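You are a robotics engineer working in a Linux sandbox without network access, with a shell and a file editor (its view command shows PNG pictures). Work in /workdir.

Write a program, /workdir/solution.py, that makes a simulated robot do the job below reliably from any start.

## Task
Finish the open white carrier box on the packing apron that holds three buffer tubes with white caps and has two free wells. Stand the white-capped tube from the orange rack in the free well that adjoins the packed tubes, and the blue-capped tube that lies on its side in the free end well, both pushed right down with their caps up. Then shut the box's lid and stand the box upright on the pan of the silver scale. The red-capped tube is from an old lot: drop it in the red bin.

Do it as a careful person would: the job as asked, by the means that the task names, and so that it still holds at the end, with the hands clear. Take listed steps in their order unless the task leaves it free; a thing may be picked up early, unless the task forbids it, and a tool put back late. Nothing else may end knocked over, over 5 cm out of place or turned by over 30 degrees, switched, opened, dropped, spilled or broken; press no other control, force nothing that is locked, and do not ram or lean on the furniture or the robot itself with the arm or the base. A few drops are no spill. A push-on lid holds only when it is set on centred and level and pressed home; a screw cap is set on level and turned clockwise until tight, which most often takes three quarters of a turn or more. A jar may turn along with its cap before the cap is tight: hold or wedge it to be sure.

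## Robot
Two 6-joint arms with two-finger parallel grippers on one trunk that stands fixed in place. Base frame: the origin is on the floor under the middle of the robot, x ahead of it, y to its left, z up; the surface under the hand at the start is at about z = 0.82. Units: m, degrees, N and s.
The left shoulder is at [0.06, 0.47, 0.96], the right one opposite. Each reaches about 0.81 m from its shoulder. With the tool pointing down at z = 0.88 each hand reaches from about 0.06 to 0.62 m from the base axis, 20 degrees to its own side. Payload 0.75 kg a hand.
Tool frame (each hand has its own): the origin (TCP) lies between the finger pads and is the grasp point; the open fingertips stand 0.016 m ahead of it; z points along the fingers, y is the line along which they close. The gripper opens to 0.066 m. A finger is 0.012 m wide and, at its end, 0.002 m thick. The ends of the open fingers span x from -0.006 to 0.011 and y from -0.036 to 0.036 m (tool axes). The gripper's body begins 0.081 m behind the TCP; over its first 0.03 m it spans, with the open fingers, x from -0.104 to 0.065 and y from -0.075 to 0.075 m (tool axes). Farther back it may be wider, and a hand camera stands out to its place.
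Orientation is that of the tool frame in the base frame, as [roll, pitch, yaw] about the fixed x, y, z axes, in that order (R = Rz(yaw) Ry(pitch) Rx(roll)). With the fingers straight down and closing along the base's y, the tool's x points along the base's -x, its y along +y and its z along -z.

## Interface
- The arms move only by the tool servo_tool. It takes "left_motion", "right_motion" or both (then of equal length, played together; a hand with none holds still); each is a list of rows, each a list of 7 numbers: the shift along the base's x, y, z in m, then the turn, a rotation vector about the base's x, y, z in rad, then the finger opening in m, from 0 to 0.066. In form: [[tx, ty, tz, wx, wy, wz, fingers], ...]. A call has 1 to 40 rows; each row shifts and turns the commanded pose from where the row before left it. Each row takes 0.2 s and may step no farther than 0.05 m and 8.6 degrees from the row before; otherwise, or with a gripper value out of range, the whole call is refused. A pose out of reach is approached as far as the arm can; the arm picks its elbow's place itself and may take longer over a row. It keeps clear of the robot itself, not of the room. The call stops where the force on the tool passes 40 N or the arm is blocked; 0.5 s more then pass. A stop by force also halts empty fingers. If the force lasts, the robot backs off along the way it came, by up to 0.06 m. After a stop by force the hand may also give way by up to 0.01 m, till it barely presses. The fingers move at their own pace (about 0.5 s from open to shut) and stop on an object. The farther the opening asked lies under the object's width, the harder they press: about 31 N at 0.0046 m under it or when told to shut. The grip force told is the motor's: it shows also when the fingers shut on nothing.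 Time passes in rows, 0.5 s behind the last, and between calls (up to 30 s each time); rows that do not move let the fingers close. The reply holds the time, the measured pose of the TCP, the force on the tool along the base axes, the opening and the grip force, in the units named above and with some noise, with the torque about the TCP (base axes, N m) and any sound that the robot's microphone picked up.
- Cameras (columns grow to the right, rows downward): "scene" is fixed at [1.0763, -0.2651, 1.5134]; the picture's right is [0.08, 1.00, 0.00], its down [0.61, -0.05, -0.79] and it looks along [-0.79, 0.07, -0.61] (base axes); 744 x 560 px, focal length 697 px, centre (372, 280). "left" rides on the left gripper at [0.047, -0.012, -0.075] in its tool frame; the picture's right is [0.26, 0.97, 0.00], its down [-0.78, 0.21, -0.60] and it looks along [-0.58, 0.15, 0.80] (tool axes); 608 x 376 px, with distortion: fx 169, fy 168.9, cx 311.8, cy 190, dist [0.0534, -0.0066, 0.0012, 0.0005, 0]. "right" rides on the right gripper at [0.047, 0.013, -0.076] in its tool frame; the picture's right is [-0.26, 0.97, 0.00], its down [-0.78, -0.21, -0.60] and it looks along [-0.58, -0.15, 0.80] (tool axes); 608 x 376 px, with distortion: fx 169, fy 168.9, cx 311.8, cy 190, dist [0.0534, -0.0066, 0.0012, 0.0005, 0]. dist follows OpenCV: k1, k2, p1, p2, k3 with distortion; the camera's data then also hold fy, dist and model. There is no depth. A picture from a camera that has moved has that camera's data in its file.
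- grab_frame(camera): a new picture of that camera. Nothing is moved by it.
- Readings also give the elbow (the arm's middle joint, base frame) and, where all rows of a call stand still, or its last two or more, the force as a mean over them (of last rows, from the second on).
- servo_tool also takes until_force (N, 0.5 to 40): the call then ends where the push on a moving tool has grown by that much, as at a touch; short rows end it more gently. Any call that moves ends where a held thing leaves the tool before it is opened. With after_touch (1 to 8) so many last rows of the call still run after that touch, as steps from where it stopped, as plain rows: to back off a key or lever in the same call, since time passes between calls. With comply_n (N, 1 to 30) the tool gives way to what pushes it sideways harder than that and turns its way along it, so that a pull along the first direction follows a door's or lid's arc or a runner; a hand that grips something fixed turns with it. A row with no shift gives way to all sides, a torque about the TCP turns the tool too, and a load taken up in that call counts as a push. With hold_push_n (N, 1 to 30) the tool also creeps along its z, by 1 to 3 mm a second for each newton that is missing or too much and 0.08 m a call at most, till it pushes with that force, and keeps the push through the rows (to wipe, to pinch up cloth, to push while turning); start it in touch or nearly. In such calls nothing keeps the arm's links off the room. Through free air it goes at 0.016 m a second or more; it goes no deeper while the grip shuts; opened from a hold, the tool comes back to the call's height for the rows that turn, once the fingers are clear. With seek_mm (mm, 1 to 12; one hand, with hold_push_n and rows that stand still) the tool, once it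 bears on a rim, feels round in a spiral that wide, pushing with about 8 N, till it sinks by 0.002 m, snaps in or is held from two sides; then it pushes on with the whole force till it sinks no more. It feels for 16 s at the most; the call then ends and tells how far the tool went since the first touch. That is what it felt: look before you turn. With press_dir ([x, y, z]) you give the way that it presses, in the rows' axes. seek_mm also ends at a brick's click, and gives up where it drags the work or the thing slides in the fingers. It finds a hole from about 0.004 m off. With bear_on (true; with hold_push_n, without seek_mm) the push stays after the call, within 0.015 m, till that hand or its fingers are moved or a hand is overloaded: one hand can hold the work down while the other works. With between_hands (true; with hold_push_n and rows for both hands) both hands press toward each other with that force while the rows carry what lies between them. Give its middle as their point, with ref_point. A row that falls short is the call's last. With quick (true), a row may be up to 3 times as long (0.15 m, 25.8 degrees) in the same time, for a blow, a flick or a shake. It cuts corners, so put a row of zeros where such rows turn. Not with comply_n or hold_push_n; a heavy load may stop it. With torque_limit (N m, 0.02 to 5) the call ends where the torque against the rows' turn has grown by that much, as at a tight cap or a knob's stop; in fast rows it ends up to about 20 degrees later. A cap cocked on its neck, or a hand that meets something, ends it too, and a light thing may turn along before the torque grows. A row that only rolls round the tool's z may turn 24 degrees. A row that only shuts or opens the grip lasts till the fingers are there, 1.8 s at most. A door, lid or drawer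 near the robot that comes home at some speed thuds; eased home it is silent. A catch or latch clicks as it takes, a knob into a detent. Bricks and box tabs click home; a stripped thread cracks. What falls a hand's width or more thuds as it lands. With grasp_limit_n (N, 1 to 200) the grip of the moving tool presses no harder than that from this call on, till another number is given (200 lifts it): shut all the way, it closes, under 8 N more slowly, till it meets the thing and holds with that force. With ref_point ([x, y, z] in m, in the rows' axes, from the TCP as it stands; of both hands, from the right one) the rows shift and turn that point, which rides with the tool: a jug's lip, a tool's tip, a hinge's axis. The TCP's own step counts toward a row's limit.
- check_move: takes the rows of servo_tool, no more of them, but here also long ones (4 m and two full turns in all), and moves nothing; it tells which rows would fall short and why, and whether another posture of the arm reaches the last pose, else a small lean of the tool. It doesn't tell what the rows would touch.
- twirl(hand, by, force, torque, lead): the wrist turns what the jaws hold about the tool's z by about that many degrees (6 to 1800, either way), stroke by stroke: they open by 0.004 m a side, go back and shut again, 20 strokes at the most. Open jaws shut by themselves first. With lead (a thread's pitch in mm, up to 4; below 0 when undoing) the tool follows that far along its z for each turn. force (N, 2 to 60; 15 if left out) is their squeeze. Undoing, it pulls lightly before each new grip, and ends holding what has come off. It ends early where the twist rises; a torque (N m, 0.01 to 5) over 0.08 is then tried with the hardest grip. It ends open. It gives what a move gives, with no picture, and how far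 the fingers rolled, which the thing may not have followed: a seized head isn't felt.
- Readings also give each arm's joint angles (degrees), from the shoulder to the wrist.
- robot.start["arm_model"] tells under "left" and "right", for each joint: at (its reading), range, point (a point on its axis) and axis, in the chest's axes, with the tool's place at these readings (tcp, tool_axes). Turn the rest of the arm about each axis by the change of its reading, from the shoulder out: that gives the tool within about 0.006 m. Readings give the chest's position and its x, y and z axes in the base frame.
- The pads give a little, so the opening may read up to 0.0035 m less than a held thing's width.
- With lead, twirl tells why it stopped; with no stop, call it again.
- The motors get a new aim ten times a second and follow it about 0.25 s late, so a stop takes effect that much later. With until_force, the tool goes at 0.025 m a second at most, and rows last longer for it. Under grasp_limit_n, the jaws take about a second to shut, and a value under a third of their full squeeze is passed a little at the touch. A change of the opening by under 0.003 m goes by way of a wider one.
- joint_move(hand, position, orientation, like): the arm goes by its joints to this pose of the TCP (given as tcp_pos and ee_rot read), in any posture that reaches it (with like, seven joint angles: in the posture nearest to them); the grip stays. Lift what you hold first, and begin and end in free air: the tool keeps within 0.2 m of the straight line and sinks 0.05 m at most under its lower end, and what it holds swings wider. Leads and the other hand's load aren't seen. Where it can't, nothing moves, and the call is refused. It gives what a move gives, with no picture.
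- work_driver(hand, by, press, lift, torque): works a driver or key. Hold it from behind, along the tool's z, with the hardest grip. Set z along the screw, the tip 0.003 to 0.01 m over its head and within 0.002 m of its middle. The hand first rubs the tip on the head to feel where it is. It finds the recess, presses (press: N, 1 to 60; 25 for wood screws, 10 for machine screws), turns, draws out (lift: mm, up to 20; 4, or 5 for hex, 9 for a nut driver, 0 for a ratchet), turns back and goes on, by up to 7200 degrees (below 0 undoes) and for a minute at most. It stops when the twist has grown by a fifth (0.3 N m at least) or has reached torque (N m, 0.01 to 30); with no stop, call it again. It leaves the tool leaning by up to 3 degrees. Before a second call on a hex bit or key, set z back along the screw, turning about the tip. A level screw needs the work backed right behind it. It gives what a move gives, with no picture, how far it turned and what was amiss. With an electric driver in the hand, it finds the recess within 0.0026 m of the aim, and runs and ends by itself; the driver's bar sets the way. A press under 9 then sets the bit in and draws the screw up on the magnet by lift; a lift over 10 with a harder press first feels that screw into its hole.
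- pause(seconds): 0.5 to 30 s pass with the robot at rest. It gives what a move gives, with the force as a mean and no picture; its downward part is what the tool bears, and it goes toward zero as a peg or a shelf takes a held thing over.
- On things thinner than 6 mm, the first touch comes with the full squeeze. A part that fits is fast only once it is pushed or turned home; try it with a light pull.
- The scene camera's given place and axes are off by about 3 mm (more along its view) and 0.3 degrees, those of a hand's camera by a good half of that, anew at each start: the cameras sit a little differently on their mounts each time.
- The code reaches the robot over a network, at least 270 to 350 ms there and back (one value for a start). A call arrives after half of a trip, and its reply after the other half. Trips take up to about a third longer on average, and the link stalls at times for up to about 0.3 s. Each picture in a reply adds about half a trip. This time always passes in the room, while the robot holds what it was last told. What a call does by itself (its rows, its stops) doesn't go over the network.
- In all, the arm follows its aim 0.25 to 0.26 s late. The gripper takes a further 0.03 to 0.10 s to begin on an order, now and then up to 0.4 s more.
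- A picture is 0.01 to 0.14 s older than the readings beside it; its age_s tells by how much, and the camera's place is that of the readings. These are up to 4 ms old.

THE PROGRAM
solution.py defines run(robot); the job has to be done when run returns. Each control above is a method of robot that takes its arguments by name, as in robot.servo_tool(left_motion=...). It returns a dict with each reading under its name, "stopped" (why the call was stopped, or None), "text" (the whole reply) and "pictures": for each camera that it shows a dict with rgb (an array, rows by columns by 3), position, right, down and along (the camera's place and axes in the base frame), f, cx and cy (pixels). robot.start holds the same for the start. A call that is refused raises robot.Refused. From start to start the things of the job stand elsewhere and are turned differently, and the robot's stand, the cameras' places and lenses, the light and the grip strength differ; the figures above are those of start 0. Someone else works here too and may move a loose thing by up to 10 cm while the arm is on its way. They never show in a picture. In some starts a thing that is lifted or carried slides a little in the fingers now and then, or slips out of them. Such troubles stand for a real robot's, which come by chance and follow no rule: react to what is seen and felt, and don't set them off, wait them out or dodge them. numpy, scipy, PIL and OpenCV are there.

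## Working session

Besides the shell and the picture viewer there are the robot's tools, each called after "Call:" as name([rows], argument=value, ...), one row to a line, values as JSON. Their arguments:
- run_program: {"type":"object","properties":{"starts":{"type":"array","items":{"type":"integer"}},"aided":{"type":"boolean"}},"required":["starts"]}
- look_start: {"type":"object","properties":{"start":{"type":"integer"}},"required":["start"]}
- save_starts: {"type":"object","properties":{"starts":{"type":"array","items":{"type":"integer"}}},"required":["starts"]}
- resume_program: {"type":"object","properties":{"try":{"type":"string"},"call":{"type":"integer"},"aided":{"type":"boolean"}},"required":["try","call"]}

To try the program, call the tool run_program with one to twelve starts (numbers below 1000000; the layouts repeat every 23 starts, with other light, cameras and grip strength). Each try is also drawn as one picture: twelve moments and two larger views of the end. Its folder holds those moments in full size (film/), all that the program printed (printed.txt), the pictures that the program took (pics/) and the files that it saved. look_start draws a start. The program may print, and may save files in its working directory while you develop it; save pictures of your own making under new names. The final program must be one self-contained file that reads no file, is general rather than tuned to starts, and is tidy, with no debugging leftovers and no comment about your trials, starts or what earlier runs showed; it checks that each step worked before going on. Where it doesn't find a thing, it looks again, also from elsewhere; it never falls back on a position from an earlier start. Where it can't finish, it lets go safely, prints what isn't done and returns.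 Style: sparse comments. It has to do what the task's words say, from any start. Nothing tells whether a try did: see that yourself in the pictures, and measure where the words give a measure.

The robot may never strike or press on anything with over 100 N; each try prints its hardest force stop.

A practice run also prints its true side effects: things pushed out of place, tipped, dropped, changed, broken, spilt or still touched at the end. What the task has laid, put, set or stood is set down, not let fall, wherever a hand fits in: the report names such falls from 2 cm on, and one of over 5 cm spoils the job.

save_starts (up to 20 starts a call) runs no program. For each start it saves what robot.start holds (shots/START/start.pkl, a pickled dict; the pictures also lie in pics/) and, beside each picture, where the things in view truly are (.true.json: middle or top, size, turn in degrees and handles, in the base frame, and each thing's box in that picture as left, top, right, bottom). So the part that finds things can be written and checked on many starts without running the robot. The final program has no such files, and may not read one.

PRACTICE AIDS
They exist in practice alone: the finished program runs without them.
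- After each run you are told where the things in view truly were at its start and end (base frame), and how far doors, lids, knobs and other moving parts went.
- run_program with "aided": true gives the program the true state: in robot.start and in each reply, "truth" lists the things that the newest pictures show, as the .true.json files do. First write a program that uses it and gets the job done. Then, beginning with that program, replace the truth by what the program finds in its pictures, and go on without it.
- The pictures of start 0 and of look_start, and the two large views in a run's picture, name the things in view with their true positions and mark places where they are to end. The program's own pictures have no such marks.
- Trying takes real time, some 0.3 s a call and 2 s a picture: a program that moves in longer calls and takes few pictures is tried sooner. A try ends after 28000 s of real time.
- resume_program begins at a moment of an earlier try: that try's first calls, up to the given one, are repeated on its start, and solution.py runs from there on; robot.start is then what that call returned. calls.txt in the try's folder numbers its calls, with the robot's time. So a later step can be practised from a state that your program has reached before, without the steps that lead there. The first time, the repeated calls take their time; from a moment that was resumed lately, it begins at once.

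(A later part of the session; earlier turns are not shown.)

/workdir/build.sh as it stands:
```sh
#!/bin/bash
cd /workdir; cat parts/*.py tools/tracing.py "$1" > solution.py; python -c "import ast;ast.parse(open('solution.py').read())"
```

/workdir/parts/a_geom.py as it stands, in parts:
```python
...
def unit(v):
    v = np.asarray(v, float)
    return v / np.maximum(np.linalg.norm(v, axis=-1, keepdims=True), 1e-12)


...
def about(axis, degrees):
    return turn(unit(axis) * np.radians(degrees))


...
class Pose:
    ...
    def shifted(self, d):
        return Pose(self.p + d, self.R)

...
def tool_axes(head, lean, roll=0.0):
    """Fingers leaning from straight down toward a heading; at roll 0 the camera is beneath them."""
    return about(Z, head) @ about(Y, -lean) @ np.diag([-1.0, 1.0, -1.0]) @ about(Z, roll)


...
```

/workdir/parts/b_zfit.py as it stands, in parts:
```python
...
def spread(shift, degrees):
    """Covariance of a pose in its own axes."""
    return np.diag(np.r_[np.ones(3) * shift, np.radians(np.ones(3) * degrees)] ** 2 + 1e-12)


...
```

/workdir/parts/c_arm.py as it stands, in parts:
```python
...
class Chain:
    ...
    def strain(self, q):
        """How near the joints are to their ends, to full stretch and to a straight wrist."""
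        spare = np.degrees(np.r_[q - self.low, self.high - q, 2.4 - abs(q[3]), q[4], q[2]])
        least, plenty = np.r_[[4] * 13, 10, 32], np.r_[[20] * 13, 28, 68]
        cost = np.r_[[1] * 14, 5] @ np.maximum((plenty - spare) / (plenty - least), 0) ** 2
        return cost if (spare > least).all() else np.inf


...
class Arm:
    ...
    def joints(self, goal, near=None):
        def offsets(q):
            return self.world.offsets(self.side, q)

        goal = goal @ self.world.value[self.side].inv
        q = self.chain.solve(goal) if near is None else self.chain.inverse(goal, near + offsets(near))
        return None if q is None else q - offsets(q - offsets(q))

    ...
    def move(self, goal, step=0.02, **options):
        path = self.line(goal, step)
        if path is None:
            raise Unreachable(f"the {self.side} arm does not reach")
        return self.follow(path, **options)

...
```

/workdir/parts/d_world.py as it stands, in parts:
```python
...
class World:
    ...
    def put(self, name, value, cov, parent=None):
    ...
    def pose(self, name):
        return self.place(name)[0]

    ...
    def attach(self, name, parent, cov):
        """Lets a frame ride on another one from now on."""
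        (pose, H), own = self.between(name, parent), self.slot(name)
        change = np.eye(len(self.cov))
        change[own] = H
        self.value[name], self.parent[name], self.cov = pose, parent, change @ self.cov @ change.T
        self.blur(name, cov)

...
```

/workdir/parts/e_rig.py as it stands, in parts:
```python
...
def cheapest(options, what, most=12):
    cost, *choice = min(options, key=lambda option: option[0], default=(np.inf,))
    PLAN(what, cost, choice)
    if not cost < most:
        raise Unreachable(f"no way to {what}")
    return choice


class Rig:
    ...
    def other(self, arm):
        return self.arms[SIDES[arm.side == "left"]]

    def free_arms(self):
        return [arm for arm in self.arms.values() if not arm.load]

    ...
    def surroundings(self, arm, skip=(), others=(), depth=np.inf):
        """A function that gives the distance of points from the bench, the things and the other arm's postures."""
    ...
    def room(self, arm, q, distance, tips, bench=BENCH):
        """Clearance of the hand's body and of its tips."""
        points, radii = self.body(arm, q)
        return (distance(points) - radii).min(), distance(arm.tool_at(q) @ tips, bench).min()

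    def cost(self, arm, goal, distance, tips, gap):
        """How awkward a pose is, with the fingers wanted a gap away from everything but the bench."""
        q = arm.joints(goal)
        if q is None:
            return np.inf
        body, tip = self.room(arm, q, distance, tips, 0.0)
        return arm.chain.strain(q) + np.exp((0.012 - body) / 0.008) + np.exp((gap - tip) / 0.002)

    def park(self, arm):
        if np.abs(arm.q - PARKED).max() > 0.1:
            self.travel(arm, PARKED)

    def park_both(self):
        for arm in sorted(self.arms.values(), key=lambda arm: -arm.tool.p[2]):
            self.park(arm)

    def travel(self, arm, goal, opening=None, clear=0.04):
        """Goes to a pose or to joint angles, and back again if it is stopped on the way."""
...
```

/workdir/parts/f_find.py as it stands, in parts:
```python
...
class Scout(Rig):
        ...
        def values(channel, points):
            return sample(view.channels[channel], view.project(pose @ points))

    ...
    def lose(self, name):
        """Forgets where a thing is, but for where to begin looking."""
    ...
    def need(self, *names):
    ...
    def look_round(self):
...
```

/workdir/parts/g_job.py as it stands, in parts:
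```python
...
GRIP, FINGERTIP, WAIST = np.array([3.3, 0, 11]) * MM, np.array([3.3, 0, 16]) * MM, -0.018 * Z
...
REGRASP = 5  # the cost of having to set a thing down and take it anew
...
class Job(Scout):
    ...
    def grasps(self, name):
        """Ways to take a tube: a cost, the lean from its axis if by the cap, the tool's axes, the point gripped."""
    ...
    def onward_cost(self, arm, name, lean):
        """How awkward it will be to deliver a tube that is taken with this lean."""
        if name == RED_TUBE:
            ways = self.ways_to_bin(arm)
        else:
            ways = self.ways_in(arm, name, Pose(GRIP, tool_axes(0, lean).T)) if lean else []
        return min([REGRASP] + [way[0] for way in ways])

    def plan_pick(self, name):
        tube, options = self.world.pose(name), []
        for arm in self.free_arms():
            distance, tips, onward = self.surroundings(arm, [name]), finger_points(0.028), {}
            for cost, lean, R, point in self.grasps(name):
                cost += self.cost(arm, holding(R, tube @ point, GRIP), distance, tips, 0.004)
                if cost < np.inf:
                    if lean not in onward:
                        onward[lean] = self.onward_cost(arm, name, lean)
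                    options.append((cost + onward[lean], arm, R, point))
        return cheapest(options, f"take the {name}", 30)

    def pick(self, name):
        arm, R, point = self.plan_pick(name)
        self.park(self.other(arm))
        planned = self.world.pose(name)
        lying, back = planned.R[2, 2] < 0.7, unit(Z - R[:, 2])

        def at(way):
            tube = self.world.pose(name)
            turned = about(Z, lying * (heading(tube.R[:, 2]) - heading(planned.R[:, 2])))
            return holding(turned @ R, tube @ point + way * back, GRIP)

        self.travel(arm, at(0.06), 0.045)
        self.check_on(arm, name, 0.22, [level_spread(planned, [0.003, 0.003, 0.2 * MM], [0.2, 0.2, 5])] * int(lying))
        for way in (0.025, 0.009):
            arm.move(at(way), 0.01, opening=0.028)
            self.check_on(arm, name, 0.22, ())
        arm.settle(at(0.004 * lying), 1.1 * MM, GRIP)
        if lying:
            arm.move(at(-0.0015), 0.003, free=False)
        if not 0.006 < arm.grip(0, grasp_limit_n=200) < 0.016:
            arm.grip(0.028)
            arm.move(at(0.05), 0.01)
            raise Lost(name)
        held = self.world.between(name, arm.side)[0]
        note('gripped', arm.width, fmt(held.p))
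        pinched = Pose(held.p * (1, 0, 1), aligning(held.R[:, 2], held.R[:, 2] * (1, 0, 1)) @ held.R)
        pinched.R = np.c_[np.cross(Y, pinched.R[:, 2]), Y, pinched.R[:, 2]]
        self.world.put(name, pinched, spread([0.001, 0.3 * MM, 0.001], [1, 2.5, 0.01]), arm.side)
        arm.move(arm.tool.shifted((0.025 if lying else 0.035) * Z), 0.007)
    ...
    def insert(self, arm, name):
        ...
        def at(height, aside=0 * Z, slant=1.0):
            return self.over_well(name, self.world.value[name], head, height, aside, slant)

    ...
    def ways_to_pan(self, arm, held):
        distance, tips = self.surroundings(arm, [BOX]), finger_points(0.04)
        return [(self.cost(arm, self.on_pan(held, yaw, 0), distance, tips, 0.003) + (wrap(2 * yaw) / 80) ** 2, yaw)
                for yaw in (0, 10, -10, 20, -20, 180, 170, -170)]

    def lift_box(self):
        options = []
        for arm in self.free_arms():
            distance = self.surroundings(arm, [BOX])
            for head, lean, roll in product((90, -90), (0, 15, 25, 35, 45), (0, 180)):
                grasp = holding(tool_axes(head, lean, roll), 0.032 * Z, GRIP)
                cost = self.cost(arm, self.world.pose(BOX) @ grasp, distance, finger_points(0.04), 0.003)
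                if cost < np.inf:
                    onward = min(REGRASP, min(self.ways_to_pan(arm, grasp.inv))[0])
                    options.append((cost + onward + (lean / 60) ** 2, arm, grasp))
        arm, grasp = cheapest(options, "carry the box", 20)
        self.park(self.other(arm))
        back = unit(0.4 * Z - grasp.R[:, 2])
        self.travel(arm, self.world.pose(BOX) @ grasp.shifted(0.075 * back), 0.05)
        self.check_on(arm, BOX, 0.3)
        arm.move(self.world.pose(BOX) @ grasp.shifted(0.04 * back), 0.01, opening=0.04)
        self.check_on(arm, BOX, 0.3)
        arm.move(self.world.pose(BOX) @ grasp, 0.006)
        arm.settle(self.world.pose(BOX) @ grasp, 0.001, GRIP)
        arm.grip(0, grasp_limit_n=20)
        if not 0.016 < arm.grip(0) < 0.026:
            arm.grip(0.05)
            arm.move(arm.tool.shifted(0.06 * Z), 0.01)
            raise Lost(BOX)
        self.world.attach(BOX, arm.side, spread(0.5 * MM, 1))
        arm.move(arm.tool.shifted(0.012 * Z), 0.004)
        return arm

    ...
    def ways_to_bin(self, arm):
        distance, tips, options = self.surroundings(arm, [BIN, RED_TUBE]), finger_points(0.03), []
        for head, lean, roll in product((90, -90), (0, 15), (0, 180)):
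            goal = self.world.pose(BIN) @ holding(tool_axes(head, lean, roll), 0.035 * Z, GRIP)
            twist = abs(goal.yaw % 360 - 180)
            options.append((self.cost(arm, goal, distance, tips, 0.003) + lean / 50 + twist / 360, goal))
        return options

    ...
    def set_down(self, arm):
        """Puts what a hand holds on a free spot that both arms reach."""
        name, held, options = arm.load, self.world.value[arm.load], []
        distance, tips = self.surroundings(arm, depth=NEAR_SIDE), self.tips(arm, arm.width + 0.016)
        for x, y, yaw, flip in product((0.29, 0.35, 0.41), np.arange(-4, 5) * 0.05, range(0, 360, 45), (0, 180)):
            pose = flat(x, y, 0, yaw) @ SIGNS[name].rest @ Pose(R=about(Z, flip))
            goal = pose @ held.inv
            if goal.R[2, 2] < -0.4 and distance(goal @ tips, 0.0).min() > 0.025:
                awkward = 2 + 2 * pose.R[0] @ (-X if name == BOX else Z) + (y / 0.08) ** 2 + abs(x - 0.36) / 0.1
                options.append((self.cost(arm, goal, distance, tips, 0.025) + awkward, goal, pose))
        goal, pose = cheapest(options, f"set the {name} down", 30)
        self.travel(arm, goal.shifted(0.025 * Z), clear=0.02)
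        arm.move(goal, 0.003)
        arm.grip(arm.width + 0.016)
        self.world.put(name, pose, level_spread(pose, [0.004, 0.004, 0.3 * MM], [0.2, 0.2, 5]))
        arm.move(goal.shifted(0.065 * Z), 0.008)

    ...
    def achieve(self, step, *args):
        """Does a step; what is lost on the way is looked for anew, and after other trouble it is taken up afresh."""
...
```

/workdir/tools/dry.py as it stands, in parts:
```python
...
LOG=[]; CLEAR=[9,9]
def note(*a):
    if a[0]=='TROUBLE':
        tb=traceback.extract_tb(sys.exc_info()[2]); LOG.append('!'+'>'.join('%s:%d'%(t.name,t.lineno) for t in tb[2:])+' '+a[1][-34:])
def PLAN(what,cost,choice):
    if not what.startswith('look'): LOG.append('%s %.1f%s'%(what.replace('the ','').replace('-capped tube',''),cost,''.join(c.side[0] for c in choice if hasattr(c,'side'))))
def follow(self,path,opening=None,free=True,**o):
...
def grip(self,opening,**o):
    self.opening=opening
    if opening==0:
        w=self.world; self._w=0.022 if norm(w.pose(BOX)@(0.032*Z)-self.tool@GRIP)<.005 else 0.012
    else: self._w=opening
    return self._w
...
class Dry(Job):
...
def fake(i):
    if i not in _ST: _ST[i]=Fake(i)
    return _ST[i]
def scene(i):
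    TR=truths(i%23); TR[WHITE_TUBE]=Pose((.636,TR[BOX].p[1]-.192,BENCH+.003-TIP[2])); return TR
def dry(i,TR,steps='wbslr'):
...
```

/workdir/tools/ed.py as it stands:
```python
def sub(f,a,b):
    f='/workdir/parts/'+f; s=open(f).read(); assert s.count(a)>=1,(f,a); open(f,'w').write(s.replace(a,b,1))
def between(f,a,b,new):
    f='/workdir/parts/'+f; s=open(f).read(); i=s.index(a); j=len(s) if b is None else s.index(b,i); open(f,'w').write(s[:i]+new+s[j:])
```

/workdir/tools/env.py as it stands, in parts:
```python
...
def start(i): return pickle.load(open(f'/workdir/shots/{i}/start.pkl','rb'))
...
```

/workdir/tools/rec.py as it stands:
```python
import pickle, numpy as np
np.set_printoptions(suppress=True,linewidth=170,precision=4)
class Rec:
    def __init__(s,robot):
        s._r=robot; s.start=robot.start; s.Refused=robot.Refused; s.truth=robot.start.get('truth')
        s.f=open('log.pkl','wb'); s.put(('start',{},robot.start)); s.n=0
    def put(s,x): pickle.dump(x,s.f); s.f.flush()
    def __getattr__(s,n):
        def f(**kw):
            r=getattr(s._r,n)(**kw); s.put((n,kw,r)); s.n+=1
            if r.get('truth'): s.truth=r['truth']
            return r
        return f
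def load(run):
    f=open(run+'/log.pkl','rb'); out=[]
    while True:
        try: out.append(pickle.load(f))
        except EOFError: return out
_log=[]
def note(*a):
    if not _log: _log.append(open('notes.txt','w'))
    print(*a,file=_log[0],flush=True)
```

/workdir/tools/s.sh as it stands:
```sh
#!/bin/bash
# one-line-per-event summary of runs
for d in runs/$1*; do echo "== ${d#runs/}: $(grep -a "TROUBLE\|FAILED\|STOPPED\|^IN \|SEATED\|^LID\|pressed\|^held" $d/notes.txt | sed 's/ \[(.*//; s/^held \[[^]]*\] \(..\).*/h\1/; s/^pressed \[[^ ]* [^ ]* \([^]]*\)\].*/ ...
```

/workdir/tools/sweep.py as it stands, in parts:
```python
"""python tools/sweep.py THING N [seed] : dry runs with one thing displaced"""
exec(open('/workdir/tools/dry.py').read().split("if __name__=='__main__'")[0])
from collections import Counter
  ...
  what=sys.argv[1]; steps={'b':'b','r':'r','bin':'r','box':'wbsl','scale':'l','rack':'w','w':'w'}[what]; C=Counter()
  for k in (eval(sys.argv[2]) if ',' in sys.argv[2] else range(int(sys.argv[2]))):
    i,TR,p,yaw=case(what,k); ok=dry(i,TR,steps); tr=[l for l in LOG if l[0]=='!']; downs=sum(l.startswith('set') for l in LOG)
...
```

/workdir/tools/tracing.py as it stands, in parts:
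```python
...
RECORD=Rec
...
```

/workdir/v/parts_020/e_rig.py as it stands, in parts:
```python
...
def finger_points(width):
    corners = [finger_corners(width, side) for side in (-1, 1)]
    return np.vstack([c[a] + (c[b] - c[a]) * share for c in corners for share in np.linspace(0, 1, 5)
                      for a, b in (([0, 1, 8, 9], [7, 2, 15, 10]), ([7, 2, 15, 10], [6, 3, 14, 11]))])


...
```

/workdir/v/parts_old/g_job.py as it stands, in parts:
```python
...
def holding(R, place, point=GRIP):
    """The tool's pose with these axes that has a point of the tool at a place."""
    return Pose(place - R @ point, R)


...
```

```bash
cd /workdir && export OMP_NUM_THREADS=1 && cat > tools/nominal.py <<'EOF'
exec(open('/workdir/tools/dry.py').read().split("if __name__=='__main__'")[0])
for i in (6,8,14,20,0,13):
    ok=dry(i,scene(i)); print(i,ok,'; '.join(LOG),flush=True)
EOF
python tools/nominal.py > v/nom_before.txt; cat v/nom_before.txt
python - <<'EOF'
import sys; sys.path.insert(0,'/workdir/tools')
from ed import *
sub('e_rig.py','''    def cost(self, arm, goal, distance, tips, gap):
        """How awkward a pose is, with the fingers wanted a gap away from everything but the bench."""
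        q = arm.joints(goal)
        if q is None:
''','''    def cost(self, arm, goal, distance, tips, gap, approach=None):
        """How awkward a pose is, with the fingers wanted a gap away from everything but the bench.

        The pose that it is approached from, given as a shift, must be in reach too."""
        q = arm.joints(goal)
        if q is None or (approach is not None and arm.joints(goal.shifted(approach)) is None):
''')
between('g_job.py','    def plan_pick(self, name):','        def at(way):','''    def plan_pick(self, name):
        tube, options = self.world.pose(name), []
        for arm in self.free_arms():
            distance, onward = self.surroundings(arm, [name]), {}
            for (cost, lean, R, point), (opening, cramped) in product(self.grasps(name), ((0.028, 0), (0.02, 1))):
                goal, back = holding(R, tube @ point, GRIP), unit(Z - R[:, 2])
                cost += cramped + self.cost(arm, goal, distance, finger_points(opening), 0.004, 0.06 * back)
                if cost < np.inf:
                    if lean not in onward:
                        onward[lean] = self.onward_cost(arm, name, lean)
                    options.append((cost + onward[lean], arm, R, point, back, opening))
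        return cheapest(options, f"take the {name}", 30)

    def pick(self, name):
        arm, R, point, back, opening = self.plan_pick(name)
        self.park(self.other(arm))
        planned = self.world.pose(name)
        lying = planned.R[2, 2] < 0.7

''')
sub('g_job.py','arm.move(at(way), 0.01, opening=0.028)','arm.move(at(way), 0.01, opening=opening)')
sub('g_job.py','arm.grip(0.028)','arm.grip(opening)')
between('g_job.py','''                grasp = holding(tool_axes(head, lean, roll), 0.032 * Z, GRIP)''','''        self.travel(arm, self.world.pose(BOX) @ grasp.shifted(0.075 * back), 0.05)''','''                grasp = holding(tool_axes(head, lean, roll), 0.032 * Z, GRIP)
                back = unit(0.4 * Z - grasp.R[:, 2])
                cost = self.cost(arm, box @ grasp, distance, finger_points(0.04), 0.003, box.R @ back * 0.075)
                if cost < np.inf:
                    onward = min(REGRASP, min(self.ways_to_pan(arm, grasp.inv))[0])
                    options.append((cost + onward + (lean / 60) ** 2, arm, grasp, back))
        arm, grasp, back = cheapest(options, "carry the box", 20)
        self.park(self.other(arm))
''')
sub('g_job.py','''    def lift_box(self):
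        options = []
''','''    def lift_box(self):
        box, options = self.world.pose(BOX), []
''')
sub('g_job.py','''            twist = abs(goal.yaw % 360 - 180)
            options.append((self.cost(arm, goal, distance, tips, 0.003) + lean / 50 + twist / 360, goal))
''','''            awkward = lean / 50 + abs(goal.yaw % 360 - 180) / 360
            options.append((self.cost(arm, goal, distance, tips, 0.003, 0.065 * Z) + awkward, goal))
''')
sub('g_job.py','self.cost(arm, goal, distance, tips, 0.025) + awkward','self.cost(arm, goal, distance, tips, 0.025, 0.025 * Z) + awkward')
EOF
sed -i "s/''.join(c.side\[0\] for c in choice if hasattr(c,'side'))))/''.join(c.side[0] for c in choice if hasattr(c,'side'))+'N'*(what[:4]=='take' and len(choice)>4 and choice[4]<.025)))/" tools/dry.py
python tools/nominal.py > v/nom_after.txt; diff v/nom_before.txt v/nom_after.txt && echo "nominal plans unchanged"; python tools/dry.py
```

```text
6 True take white 0.7r; put white in 0.4; watch box 0.4; take blue 1.1r; put blue in 0.4; watch box 0.5; get at lid 0.0l; carry box 0.7l; reach scale 0.1; take red 0.0r; reach bin 0.0; reach bin 0.0
8 True take white 0.2r; put white in 0.2; watch box 0.6; take blue 0.9r; put blue in 0.3; watch box 0.8; get at lid 0.0l; carry box 0.5r; reach scale 0.0; take red 0.1r; reach bin 0.1; reach bin 0.1
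14 True take white 0.0r; put white in 0.0; watch box 0.9; take blue 0.8r; put blue in 0.3; watch box 1.0; get at lid 0.1l; carry box 0.2r; reach scale 0.0; take red 0.1r; reach bin 0.1; reach bin 0.1
20 True take white 0.9l; put white in 0.0; watch box 1.7; take blue 1.1l; put blue in 0.4; watch box 1.5; get at lid 0.1l; carry box 0.0l; reach scale 0.0; take red 1.0r; reach bin 0.2; reach bin 0.2
0 True take white 0.2r; put white in 0.2; watch box 0.6; take blue 0.9r; put blue in 0.3; watch box 0.7; get at lid 0.0l; carry box 0.5r; reach scale 0.0; take red 0.2r; reach bin 0.2; reach bin 0.2
13 True take white 0.2r; put white in 0.2; watch box 0.6; take blue 0.9r; put blue in 0.3; watch box 0.8; get at lid 0.0l; carry box 0.5r; reach scale 0.0; take red 0.0r; reach bin 0.0; reach bin 0.0
nominal plans unchanged
True 2.0s ['take blue 5.0lN', 'put blue in 1.6', 'watch box 1.9']
True 2.0s ['take blue 4.4lN', 'put blue in 1.6', 'watch box 1.9']
True 2.0s ['take blue 7.9lN', 'put blue in 1.6', 'watch box 1.9']
True 1.9s ['take blue 4.9lN', 'put blue in 1.6', 'watch box 1.9']
True 1.9s ['take blue 4.9lN', 'put blue in 1.6', 'watch box 1.9']
True 2.0s ['take blue 11.0lN', 'put blue in 1.6', 'watch box 1.9']
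```

```bash
cd /workdir && export OMP_NUM_THREADS=1 && (timeout 560 python tools/sweep.py b 200 > v/sw_b.txt 2>&1 &) ; cat > t15.py <<'EOF'
exec(open('/workdir/tools/dry.py').read().split("if __name__=='__main__'")[0])
TR=scene(250); TR[BLUE_TUBE]=lying(.444,.127,16); job=Dry(fake(250)); name=BLUE_TUBE
for n,P in TR.items(): job.world.put(n,P,spread(.001,1))
tube=job.world.pose(name); O=[]
for arm in job.arms.values():
    distance=job.surroundings(arm,[name])
    for (cost,lean,R,point),op in product(job.grasps(name),(.028,.02)):
        goal,back=holding(R,tube@point,GRIP),unit(Z-R[:,2]); q=arm.joints(goal)
        if q is None: continue
        qa=arm.joints(goal.shifted(.06*back)); qb=arm.joints(goal.shifted(.06*back),q)
        O.append((cost+(op<.025)+job.cost(arm,goal,distance,finger_points(op),.004)+job.onward_cost(arm,name,lean),arm.side,lean,op,'room',np.round(np.array(job.room(arm,q,distance,finger_points(op),0))*1e3,1),'strain %.1f'%arm.chain.strain(q),np.degrees(q).round(),qa is not None,None if qb is None else np.degrees(qb).round()))
for o in sorted(O,key=lambda o:o[0])[:12]: print('%.1f'%o[0],*o[1:])
EOF
python t15.py; timeout 400 python tools/sweep.py w 80 2>&1 | grep -v "^[0-9]* ok.*insert:15" | tail -20
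```

```text
4.8 left 76 0.02 room [63.9  4.8] strain 2.5 [ 46.  56.  43.  -7.  93. -28.] False [ 46.  58.  29.  -7. 106. -29.]
5.0 left 83 0.02 room [62.7  4.1] strain 0.6 [ 44.  49.  55.  -4.  82. -29.] True [ 45.  47.  48.  -3.  91. -29.]
6.3 left 76 0.028 room [63.9  1.7] strain 2.5 [ 46.  56.  43.  -7.  93. -28.] False [ 46.  58.  29.  -7. 106. -29.]
8.3 left 83 0.028 room [62.7  0.7] strain 0.6 [ 44.  49.  55.  -4.  82. -29.] True [ 45.  47.  48.  -3.  91. -29.]
11.6 left None 0.02 room [57.7  1.1] strain 1.1 [ 45.  52.  51.  -7.  90. -28.] True [ 45.  52.  40.  -7. 101. -29.]
11.9 left None 0.02 room [57.5  0.8] strain 0.8 [ 45.  50.  54.  -7.  89. 152.] True [ 45.  50.  44.  -7.  99. 151.]
12.7 left None 0.02 room [33.5  0.9] strain 0.0 [ 37.  35.  83.  15.  55. -65.] True [ 36.  30.  80.  14.  63. -63.]
12.9 left None 0.02 room [33.5  0.8] strain 0.0 [ 36.  35.  84.  16.  54. 114.] True [ 36.  29.  82.  14.  62. 116.]
14.1 left None 0.02 room [43.6  1.1] strain 1.8 [ 43.  54.  47.  -3.  94. -11.] True [ 43.  55.  34.  -3. 106. -11.]
14.3 left None 0.02 room [57.9  0.3] strain 0.0 [ 42.  40.  72.  -0.  68. -52.] True [ 42.  36.  67.  -0.  77. -52.]
14.3 left None 0.02 room [8.4 1. ] strain 0.0 [31. 33. 92. 38. 47. 92.] True [29. 26. 92. 34. 54. 97.]
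14.4 left None 0.02 room [43.8  1. ] strain 2.0 [ 43.  52.  51.  -3.  92. 169.] True [ 43.  52.  39.  -3. 103. 169.]
w {'ok': 80, 'downs1': 35, 'downs0': 43, 'downs2': 2}
```

```bash
cd /workdir && sleep 200; grep -v "^[0-9]* ok.*insert:15" v/sw_b.txt; grep -c . v/sw_b.txt; tail -1 v/sw_b.txt; grep -ah "^held" runs/*/notes.txt | awk '{print int($NF/5)*5}' | sort -n | uniq -c; ./build.sh exp0.py
```

```text
19
159 ok   by 0.13 [ 0.49  -0.027] 30 take blue 8.1r; !insert:158>cheapest:22 y to put the blue-capped tube in'); take blue 0.1l
     21 35
     19 45
     10 50
     34 55
      5 60
     15 65
     35 70
     28 75
      3 80
     60 85
      3 90
      1 95
      1 105
      8 115
      7 120
      1 130
      1 135
```

Call:
run_program(starts=[250], aided=true)

```text
start 250: the program ran to its end; ended at 383 s after 175 calls; force stops 0; side effects: none; picture: runs/042_start250/film.png
truly, at the start (base frame, m): packed small tube middle [0.636, 0.138, 0.846], turned -90.0 degrees; fourth well of the carrier box in dial pocket 3 top [0.4, 0.315, 0.822], turned -90.0 degrees; loose small tube middle [0.433, 0.177, 0.826], turned 0.0 degrees; last well of the carrier box in dial pocket 3 top [0.4, 0.3, 0.822], turned -90.0 degrees; box lid middle [0.417, 0.33, 0.883], turned to 120.0 degrees (shut 0.0, open 115.0); carrier box middle [0.4, 0.33, 0.845], turned -90.0 degrees; check scale pan top [0.368, 0.07, 0.838], turned -90.0 degrees; red-capped old-lot tube middle [0.53, -0.081, 0.83], turned -101.0 degrees; reject bin middle [0.303, -0.179, 0.855], turned 35.0 degrees; print button middle [0.513, -0.315, 0.9], slid to -0.0 (shut 0.0, open 0.004); label printer plug middle [0.602, -0.477, 0.872], turned -90.0 degrees; label printer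 cord middle [0.546, -0.422, 0.831]; packed small tube middle [0.4, 0.36, 0.845], turned -90.0 degrees; packed small tube middle [0.4, 0.345, 0.845], turned -53.0 degrees; packed small tube middle [0.4, 0.33, 0.845], turned -16.0 degrees; shipping carton left flap middle [0.462, -0.719, 0.904], turned to 7.0 degrees (shut -90.0, open 60.0)
truly, at the end (base frame, m): fourth well of the carrier box in dial pocket 3 top [0.369, 0.084, 0.84], turned 90.0 degrees; last well of the carrier box in dial pocket 3 top [0.369, 0.099, 0.84], turned 90.0 degrees; box lid middle [0.371, 0.069, 0.889], turned to -0.0 degrees (shut 0.0, open 115.0); carrier box middle [0.368, 0.069, 0.863], turned 90.0 degrees; check scale pan top [0.368, 0.07, 0.838], turned -90.0 degrees; reject bin middle [0.303, -0.179, 0.855], turned 35.0 degrees; shipping carton left flap middle [0.462, -0.719, 0.904], turned to 7.0 degrees (shut -90.0, open 60.0); print button middle [0.513, -0.315, 0.9], slid to -0.0 (shut 0.0, open 0.004); shipping carton front flap middle [0.415, -0.797, 0.909], turned to 6.0 degrees (shut -90.0, open 60.0); label printer cord middle [0.546, -0.422, 0.831]; label printer plug middle [0.602, -0.477, 0.872], turned -90.0 degrees
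truly, parts that move: box lid turns from 0 (shut) to 115 (open) degrees: 120 at the start, -0 to 120.1 on the way, -0 at the end; print button slides from 0 (shut) to 4 (open) mm: -0 at the start, -0 to -0 on the way, -0 at the end; shipping carton left flap turns from -90 (shut) to 60 (open) degrees: 7 at the start, 7 to 7 on the way, 7 at the end; box lid turns from 0 (shut) to 115 (open) degrees: 120 at the start, 120 to 120 on the way, 120 at the end; box lid turns from 0 (shut) to 115 (open) degrees: 120 at the start, 120 to 120 on the way, 120 at the end; check button slides from 0 (shut) to 4 (open) mm: -0 at the start, -0 to -0 on the way, -0 at the end; check scale tare button slides from 0 (shut) to 2 (open) mm: -0 at the start, -0 to -0 on the way, -0 at the end; top drawer slides from 0 (shut) to 340 (open) mm: 0 at the start, 0 to 0 on the way, 0 at the end
```

```bash
cd /workdir; grep -v "^[0-9]* ok.*insert:15" v/sw_b.txt; tools/s.sh 041; grep -a "^tip\|TROUBLE\|PLAN\|HUNT\|^IN\|gripped\|^held\|STEP" runs/041_start250/notes.txt | cut -c1-170
```

```text
== 041*: grep: runs/041*/notes.txt: No such file or directory
grep: runs/041_start250/notes.txt: No such file or directory
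```

```bash
cd /workdir && ls -d runs/04[12]*; tail -2 v/sw_b.txt | cut -c1-100; tools/s.sh 042; grep -a "^tip\|TROUBLE\|PLAN\|HUNT\|^IN\|gripped\|^held\|STEP" runs/042_start250/notes.txt | cut -c1-150; ls runs/042_start250/pics | tail -4; python - <<'EOF'
import sys; sys.path.insert(0,'/workdir/tools')
from rec import load
import cv2
L=load('/workdir/runs/042_start250')
for k,(n,kw,r) in enumerate(L):
    T=r.get('truth')
    if T and k>len(L)-10:
        T=T['things'] if isinstance(T,dict) else T
        print(k,n,kw.get('camera'),[(t['name'],t.get('centre')) for t in T if 'red-c' in t['name']])
k=max(k for k,l in enumerate(L) if l[0]=='grab_frame')
cv2.imwrite('/workdir/v/bin250.png',list(L[k][2]['pictures'].values())[0]['rgb'][...,::-1])
EOF
```

```text
runs/042_start250
175 ok   by 0.08 [ 0.398 -0.079] -27 take blue 5.2r; !insert:158>cheapest:22 y to put the blue-cappe
176 ok   by 0.13 [0.49  0.053] 22 take blue 7.0l; !insert:158>cheapest:22 y to put the blue-capped t
== 042_start250: h35;in1;S0.81 tint 0.03 proud 1.3;h75;in1;S0.54 tint 0.47 proud 1.1;LID [0.58 0.38 0.25 0.27];p52.3;LID [0.58 0.49 0.26];h12;bin200
HUNT 0 s rack 0.61 (0.648 0.088 -94) | 0.61 (0.648 0.088 86) | 0.28 (0.692 0.123 176) | 0.28 (0.692 0.123 -4)
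HUNT 0 s bin 0.56 (0.307 -0.179 35) | 0.38 (0.282 -0.176 -54) | 0.36 (0.308 -0.179 -147) | 0.32 (0.312 -0.179 -142)
HUNT 0 s scale 0.54 (0.350 0.072 0) | 0.36 (0.519 -0.295 0) | 0.32 (0.354 0.071 -0) | 0.27 (0.600 0.249 2)
HUNT 0 s spare box 0.50 (0.548 0.254 179) | 0.49 (0.551 0.255 -0) | 0.12 (0.548 -0.127 85) | 0.07 (0.494 -0.077 -4)
PLAN look there 1.14 ['left', '', 0.01]
HUNT 3 l box 0.59 (0.404 0.334 1) | 0.32 (0.405 0.333 179) | 0.10 (0.434 0.378 -69) | 0.06 (0.530 -0.315 179)
PLAN look there 1.14 ['left', '', 0.07]
HUNT 5 l box 0.70 (0.400 0.330 -0) | 0.41 (0.400 0.329 180) | 0.21 (0.396 0.332 179) | 0.17 (0.401 0.316 179)
STEP stand the white-capped tube in its well 5 23.6
PLAN look there 3.43 ['left', '', 0.07]
PLAN take the white-capped tube 0.94 ['left', 'h-10 l35', '', '', 0.03]
gripped 0.0114 [2.5 0.0 10.7]
held [1.5 -0.0 10.2] 35.820735177810114
PLAN put the white-capped tube in 0.03 [0]
tip [-23.5 -0.1 89.2] [-6.9 -6.4] held [1.5 0.0 10.1] [([0.373, 0.313, 0.932], 11, -79.0)] [([0.4, 0.33, 0.845], 0, -90.0), ([0.417, 0.33, 0.883], 120
tip [-26.5 0.2 66.7] [-7.3 -6.1] held [1.4 0.1 10.1] [([0.37, 0.313, 0.91], 11, -79.0)] [([0.4, 0.33, 0.845], 0, -90.0), ([0.417, 0.33, 0.883], 120.0,
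PLAN watch the box 1.81 ['', 80, 37, 135, 0.26]
tip [-25.5 1.0 62.2] [-7.6 -6.3] held [1.7 0.1 9.3] [([0.372, 0.314, 0.905], 11, -79.0)] [([0.4, 0.33, 0.845], 0, -90.0), ([0.417, 0.33, 0.883], 120.0
tip [-0.2 2.0 58.0] [-7.  -6.3] held [1.7 0.1 9.2] [([0.397, 0.315, 0.901], 11, -79.0)] [([0.4, 0.33, 0.845], 0, -90.0), ([0.417, 0.33, 0.883], 120.0,
tip [-0.2 0.7 46.8] [-7.3 -6.2] held [1.8 0.1 9.2] [([0.397, 0.313, 0.89], 11, -79.0)] [([0.4, 0.33, 0.845], 0, -90.0), ([0.417, 0.33, 0.883], 120.0, 
tip [3.7 0.9 40.1] [-7.9 -6.1] held [1.8 0.1 9.3] [([0.4, 0.314, 0.883], 11, -79.0)] [([0.4, 0.33, 0.845], 0, -90.0), ([0.417, 0.33, 0.883], 120.0, No
tip [0.6 1.0 37.9] [-7.2 -5.9] held [1.9 0.1 9.3] [([0.397, 0.314, 0.881], 11, -79.0)] [([0.4, 0.33, 0.845], 0, -90.0), ([0.417, 0.33, 0.883], 120.0, 
tip [0.3 0.3 30.1] [-3.3 -0.1] held [1.8 0.1 9.2] [([0.399, 0.315, 0.874], 5, -79.0)] [([0.4, 0.329, 0.845], 0, -90.0), ([0.417, 0.329, 0.883], 120.1,
IN after 1
PLAN look there 0.12 ['left', '', 0.07]
STEP stand the blue-capped tube in its well 54 118.9
HUNT 56 s blue-capped tube 0.68 (0.438 0.158 -87) | 0.49 (0.436 0.158 73) | 0.48 (0.437 0.159 -130) | 0.41 (0.439 0.157 38)
PLAN look there 2.05 ['left', '', 0.07]
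HUNT 58 l blue-capped tube 0.79 (0.437 0.157 -83) | 0.69 (0.436 0.157 -85) | 0.36 (0.436 0.158 102) | 0.30 (0.435 0.158 -17)
PLAN take the blue-capped tube 1.37 ['left', 'h96 l14', '', '', 0.03]
gripped 0.0121 [3.1 -1.3 12.7]
held [4.2 0.1 12.8] 75.0416463582173
PLAN put the blue-capped tube in 0.49 [20]
tip [-25.7 -1.3 92.2] [-7.8 -6.8] held [4.2 0.1 12.9] [([0.372, 0.297, 0.933], 11, 36.0)] [([0.4, 0.329, 0.845], 0, -91.0), ([0.417, 0.329, 0.883], 12
tip [-25.2 3.3 67.2] [-7.1 -5.6] held [4.4 0.1 12.9] [([0.373, 0.3, 0.91], 11, 36.0)] [([0.4, 0.329, 0.845], 0, -91.0), ([0.417, 0.329, 0.883], 120.1,
PLAN watch the box 1.94 ['', 60, 37, 135, 0.26]
tip [-25.9 2.4 61.8] [-6.9 -6.5] held [4.6 0.1 13.1] [([0.371, 0.299, 0.905], 11, 36.0)] [([0.4, 0.329, 0.845], 0, -91.0), ([0.417, 0.329, 0.883], 120
tip [-0.1 0.4 60.2] [-6.8 -5.8] held [4.7 0.1 13.1] [([0.397, 0.297, 0.903], 11, 36.0)] [([0.4, 0.329, 0.845], 0, -91.0), ([0.417, 0.329, 0.883], 120.
tip [0.7 0.8 46.2] [-7.6 -6.3] held [4.6 0.1 12.9] [([0.397, 0.297, 0.889], 12, 36.0)] [([0.4, 0.329, 0.845], 0, -91.0), ([0.417, 0.329, 0.883], 120.1
tip [0.1 0.2 39.2] [-7.5 -6. ] held [4.7 0.1 13.1] [([0.397, 0.297, 0.882], 12, 36.0)] [([0.4, 0.329, 0.845], 0, -91.0), ([0.417, 0.329, 0.883], 120.1
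tip [0.2 -0.5 29.5] [-2.9  0.3] held [4.7 0.1 13.0] [([0.4, 0.296, 0.873], 5, 37.0)] [([0.401, 0.327, 0.845], 0, -90.0), ([0.418, 0.327, 0.883], 120.1
IN after 1
PLAN look there 0.14 ['left', '', 0.07]
STEP shut the lid 105 229.1
PLAN get at the lid 0.06 ['left', 'h0 l0']
PLAN look there 0.29 ['left', '', 0.07]
STEP stand the box on the scale 135 289.9
PLAN carry the box 0.00 ['left', '', '']
PLAN reach the scale 0.00 [180]
STEP drop the red-capped tube in the bin 152 329.0
HUNT 154 s red-capped tube 0.67 (0.550 -0.088 -18) | 0.46 (0.551 -0.087 168) | 0.41 (0.549 -0.087 72) | 0.40 (0.549 -0.087 -59)
PLAN look there 1.79 ['right', '', 0.07]
HUNT 156 r red-capped tube 0.56 (0.549 -0.085 -17) | 0.34 (0.550 -0.087 -142) | 0.26 (0.550 -0.086 61) | 0.08 (0.552 -0.086 -35)
PLAN take the red-capped tube 1.65 ['right', 'h-17 l30', '', '', 0.03]
gripped 0.009 [-9.3 -1.3 22.0]
held [-9.7 -0.0 21.8] 120.20678139787171
PLAN reach the bin 0.15 ['']
PLAN reach the bin 0.15 ['']
IN BIN 200 4480 0.9642857142857143 0.78541577
205_scene.json
205_scene.png
209_right.json
209_right.png
167 grab_frame right [('red-capped old-lot tube', [0.53, -0.081, 0.844])]
168 servo_tool None [('red-capped old-lot tube', [0.299, -0.182, 0.917])]
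169 grab_frame right [('red-capped old-lot tube', [0.299, -0.182, 0.917])]
170 grab_frame scene [('red-capped old-lot tube', [0.299, -0.182, 0.918])]
171 servo_tool None [('red-capped old-lot tube', [0.299, -0.173, 0.859])]
172 servo_tool None [('red-capped old-lot tube', [0.278, -0.147, 0.83])]
173 servo_tool None [('red-capped old-lot tube', [0.278, -0.147, 0.83])]
174 grab_frame right [('red-capped old-lot tube', [0.278, -0.147, 0.83])]
175 servo_tool None [('red-capped old-lot tube', [0.278, -0.147, 0.83])]
```

View /workdir/v/bin250.png

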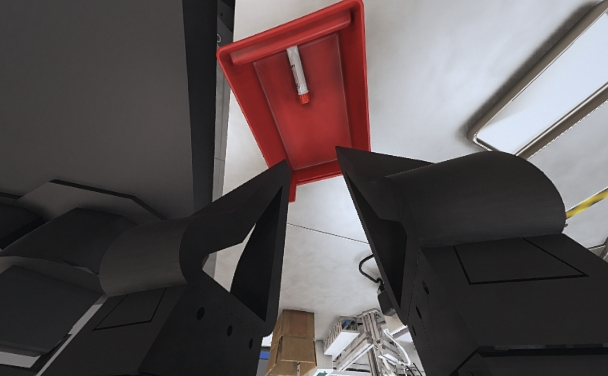

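```bash
cd /workdir && cat > exp_near.py <<'EOF'
# development only: the robot first lays the blue tube in a cramped spot, then packs both tubes
SPOTS={33:[(0.011,-0.05,16),(0.033,-0.034,9)],13:[(0.017,-0.039,-22),(0.068,0.05,11)],8:[(0.011,-0.041,-1)]*2,3:[(0.011,-0.05,16)]*2}
def displace(job,k):
    job.need(BLUE_TUBE); w=job.world; P=w.pose(BLUE_TUBE); by=min(SPOTS,key=lambda b:abs(b-100*w.pose(BOX).p[1]))
    dx,dy,yaw=SPOTS[by][k]; mid=P@(-.019*Z); T=about(Z,yaw); to=np.array([.433+dx,by/100-.153+dy,mid[2]])
    arm=job.pick(BLUE_TUBE); now=w.pose(BLUE_TUBE); m=now@(-.019*Z)
    goal=Pose(to+.0005*Z-T@m,T)@arm.tool
    arm.move(goal.shifted(.025*Z),.007); arm.move(goal,.003); arm.grip(.02)
    w.attach(BLUE_TUBE,None,spread(.001,1)); arm.move(goal.shifted(.035*Z),.008)
    note('DISPLACED',to,yaw)
def run(robot):
    job=Job(RECORD(robot)); job.look_round()
    displace(job,int(robot.start['pictures']['scene']['rgb'].sum())%2); job.lose(BLUE_TUBE)
    for n in (WHITE_TUBE,BLUE_TUBE):
        note('STEP',n,job.robot.n); job.achieve(job.pack,n)
    job.park_both()
EOF
cat > t16.py <<'EOF'
exec(open('/workdir/tools/dry.py').read().split("if __name__=='__main__'")[0])
exec(open('exp_near.py').read())
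for i in (20,6,8,14):
  for k in (0,1):
    job=Dry(fake(i)); LOG.clear()
    for n,P in scene(i).items(): job.world.put(n,P,spread(.001,1))
    try: displace(job,k); job.achieve(job.pack,BLUE_TUBE); print(i,k,[l[:22] for l in LOG])
    except Failed as e: print(i,k,'FAIL',e,LOG)
EOF
OMP_NUM_THREADS=1 python t16.py; ./build.sh exp_near.py; (OMP_NUM_THREADS=1 nohup python tools/sweep.py b "list(range(176,400))," > /dev/null 2>&1 &) ; pkill -f sweep.py; true
```

```text
20 0 ['take blue 1.1l', 'take blue 4.9lN', 'put blue in 1.6', 'watch box 1.9']
20 1 ['take blue 1.1l', 'take blue 3.1l', 'put blue in 1.6', 'watch box 1.9']
6 0 ['take blue 1.1r', 'take blue 7.7rN', 'put blue in inf', '!insert:158>cheapest:2', 'set blue down 0.1', 'take blue 0.1l', 'put blue in 0.0', 'watch box 0.7']
6 1 FAIL the right arm does not reach ['take blue 1.1r']
8 0 ['take blue 0.9r', 'take blue 8.5rN', 'put blue in 0.1', 'watch box 0.8']
8 1 ['take blue 0.9r', 'take blue 8.5rN', 'put blue in 0.1', 'watch box 0.8']
14 0 ['take blue 0.8r', 'take blue 1.4rN', 'put blue in 0.0', 'watch box 0.8']
14 1 ['take blue 0.8r', 'take blue 1.4rN', 'put blue in 0.0', 'watch box 0.8']
```

```bash
cd /workdir && sed -i 's/13:\[(0.017,-0.039,-22),(0.068,0.05,11)\]/13:[(0.017,-0.039,-22)]*2/' exp_near.py && ./build.sh exp_near.py && tail -18 solution.py | head -3; sed -i "s/for k in (eval(sys.argv\[2\]) if ',' in sys.argv\[2\] else range(int(sys.argv\[2\]))):/for k in (eval(sys.argv[2]) if ',' in sys.argv[2] else range(*map(int,sys.argv[2].split(':')))):/" tools/sweep.py; export OMP_NUM_THREADS=1; nohup sh -c 'python tools/sweep.py b 176:400 > v/sw_b2.txt; python tools/sweep.py r 150 > v/sw_r.txt; python tools/sweep.py bin 100 > v/sw_bin.txt; python tools/sweep.py scale 60 > v/sw_scale.txt; python tools/sweep.py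 box 30:90 > v/sw_box.txt' >/dev/null 2>&1 &
```

```text
    if WATCH_FOLD: job.robot.grab_frame(camera=arm.side)
    note('FOLDING',np.round(key,1),fmt(tip),STATE(job) if WATCH_FOLD else '',job.state.get('heard') or '')
# development only: the robot first lays the blue tube in a cramped spot, then packs both tubes
```

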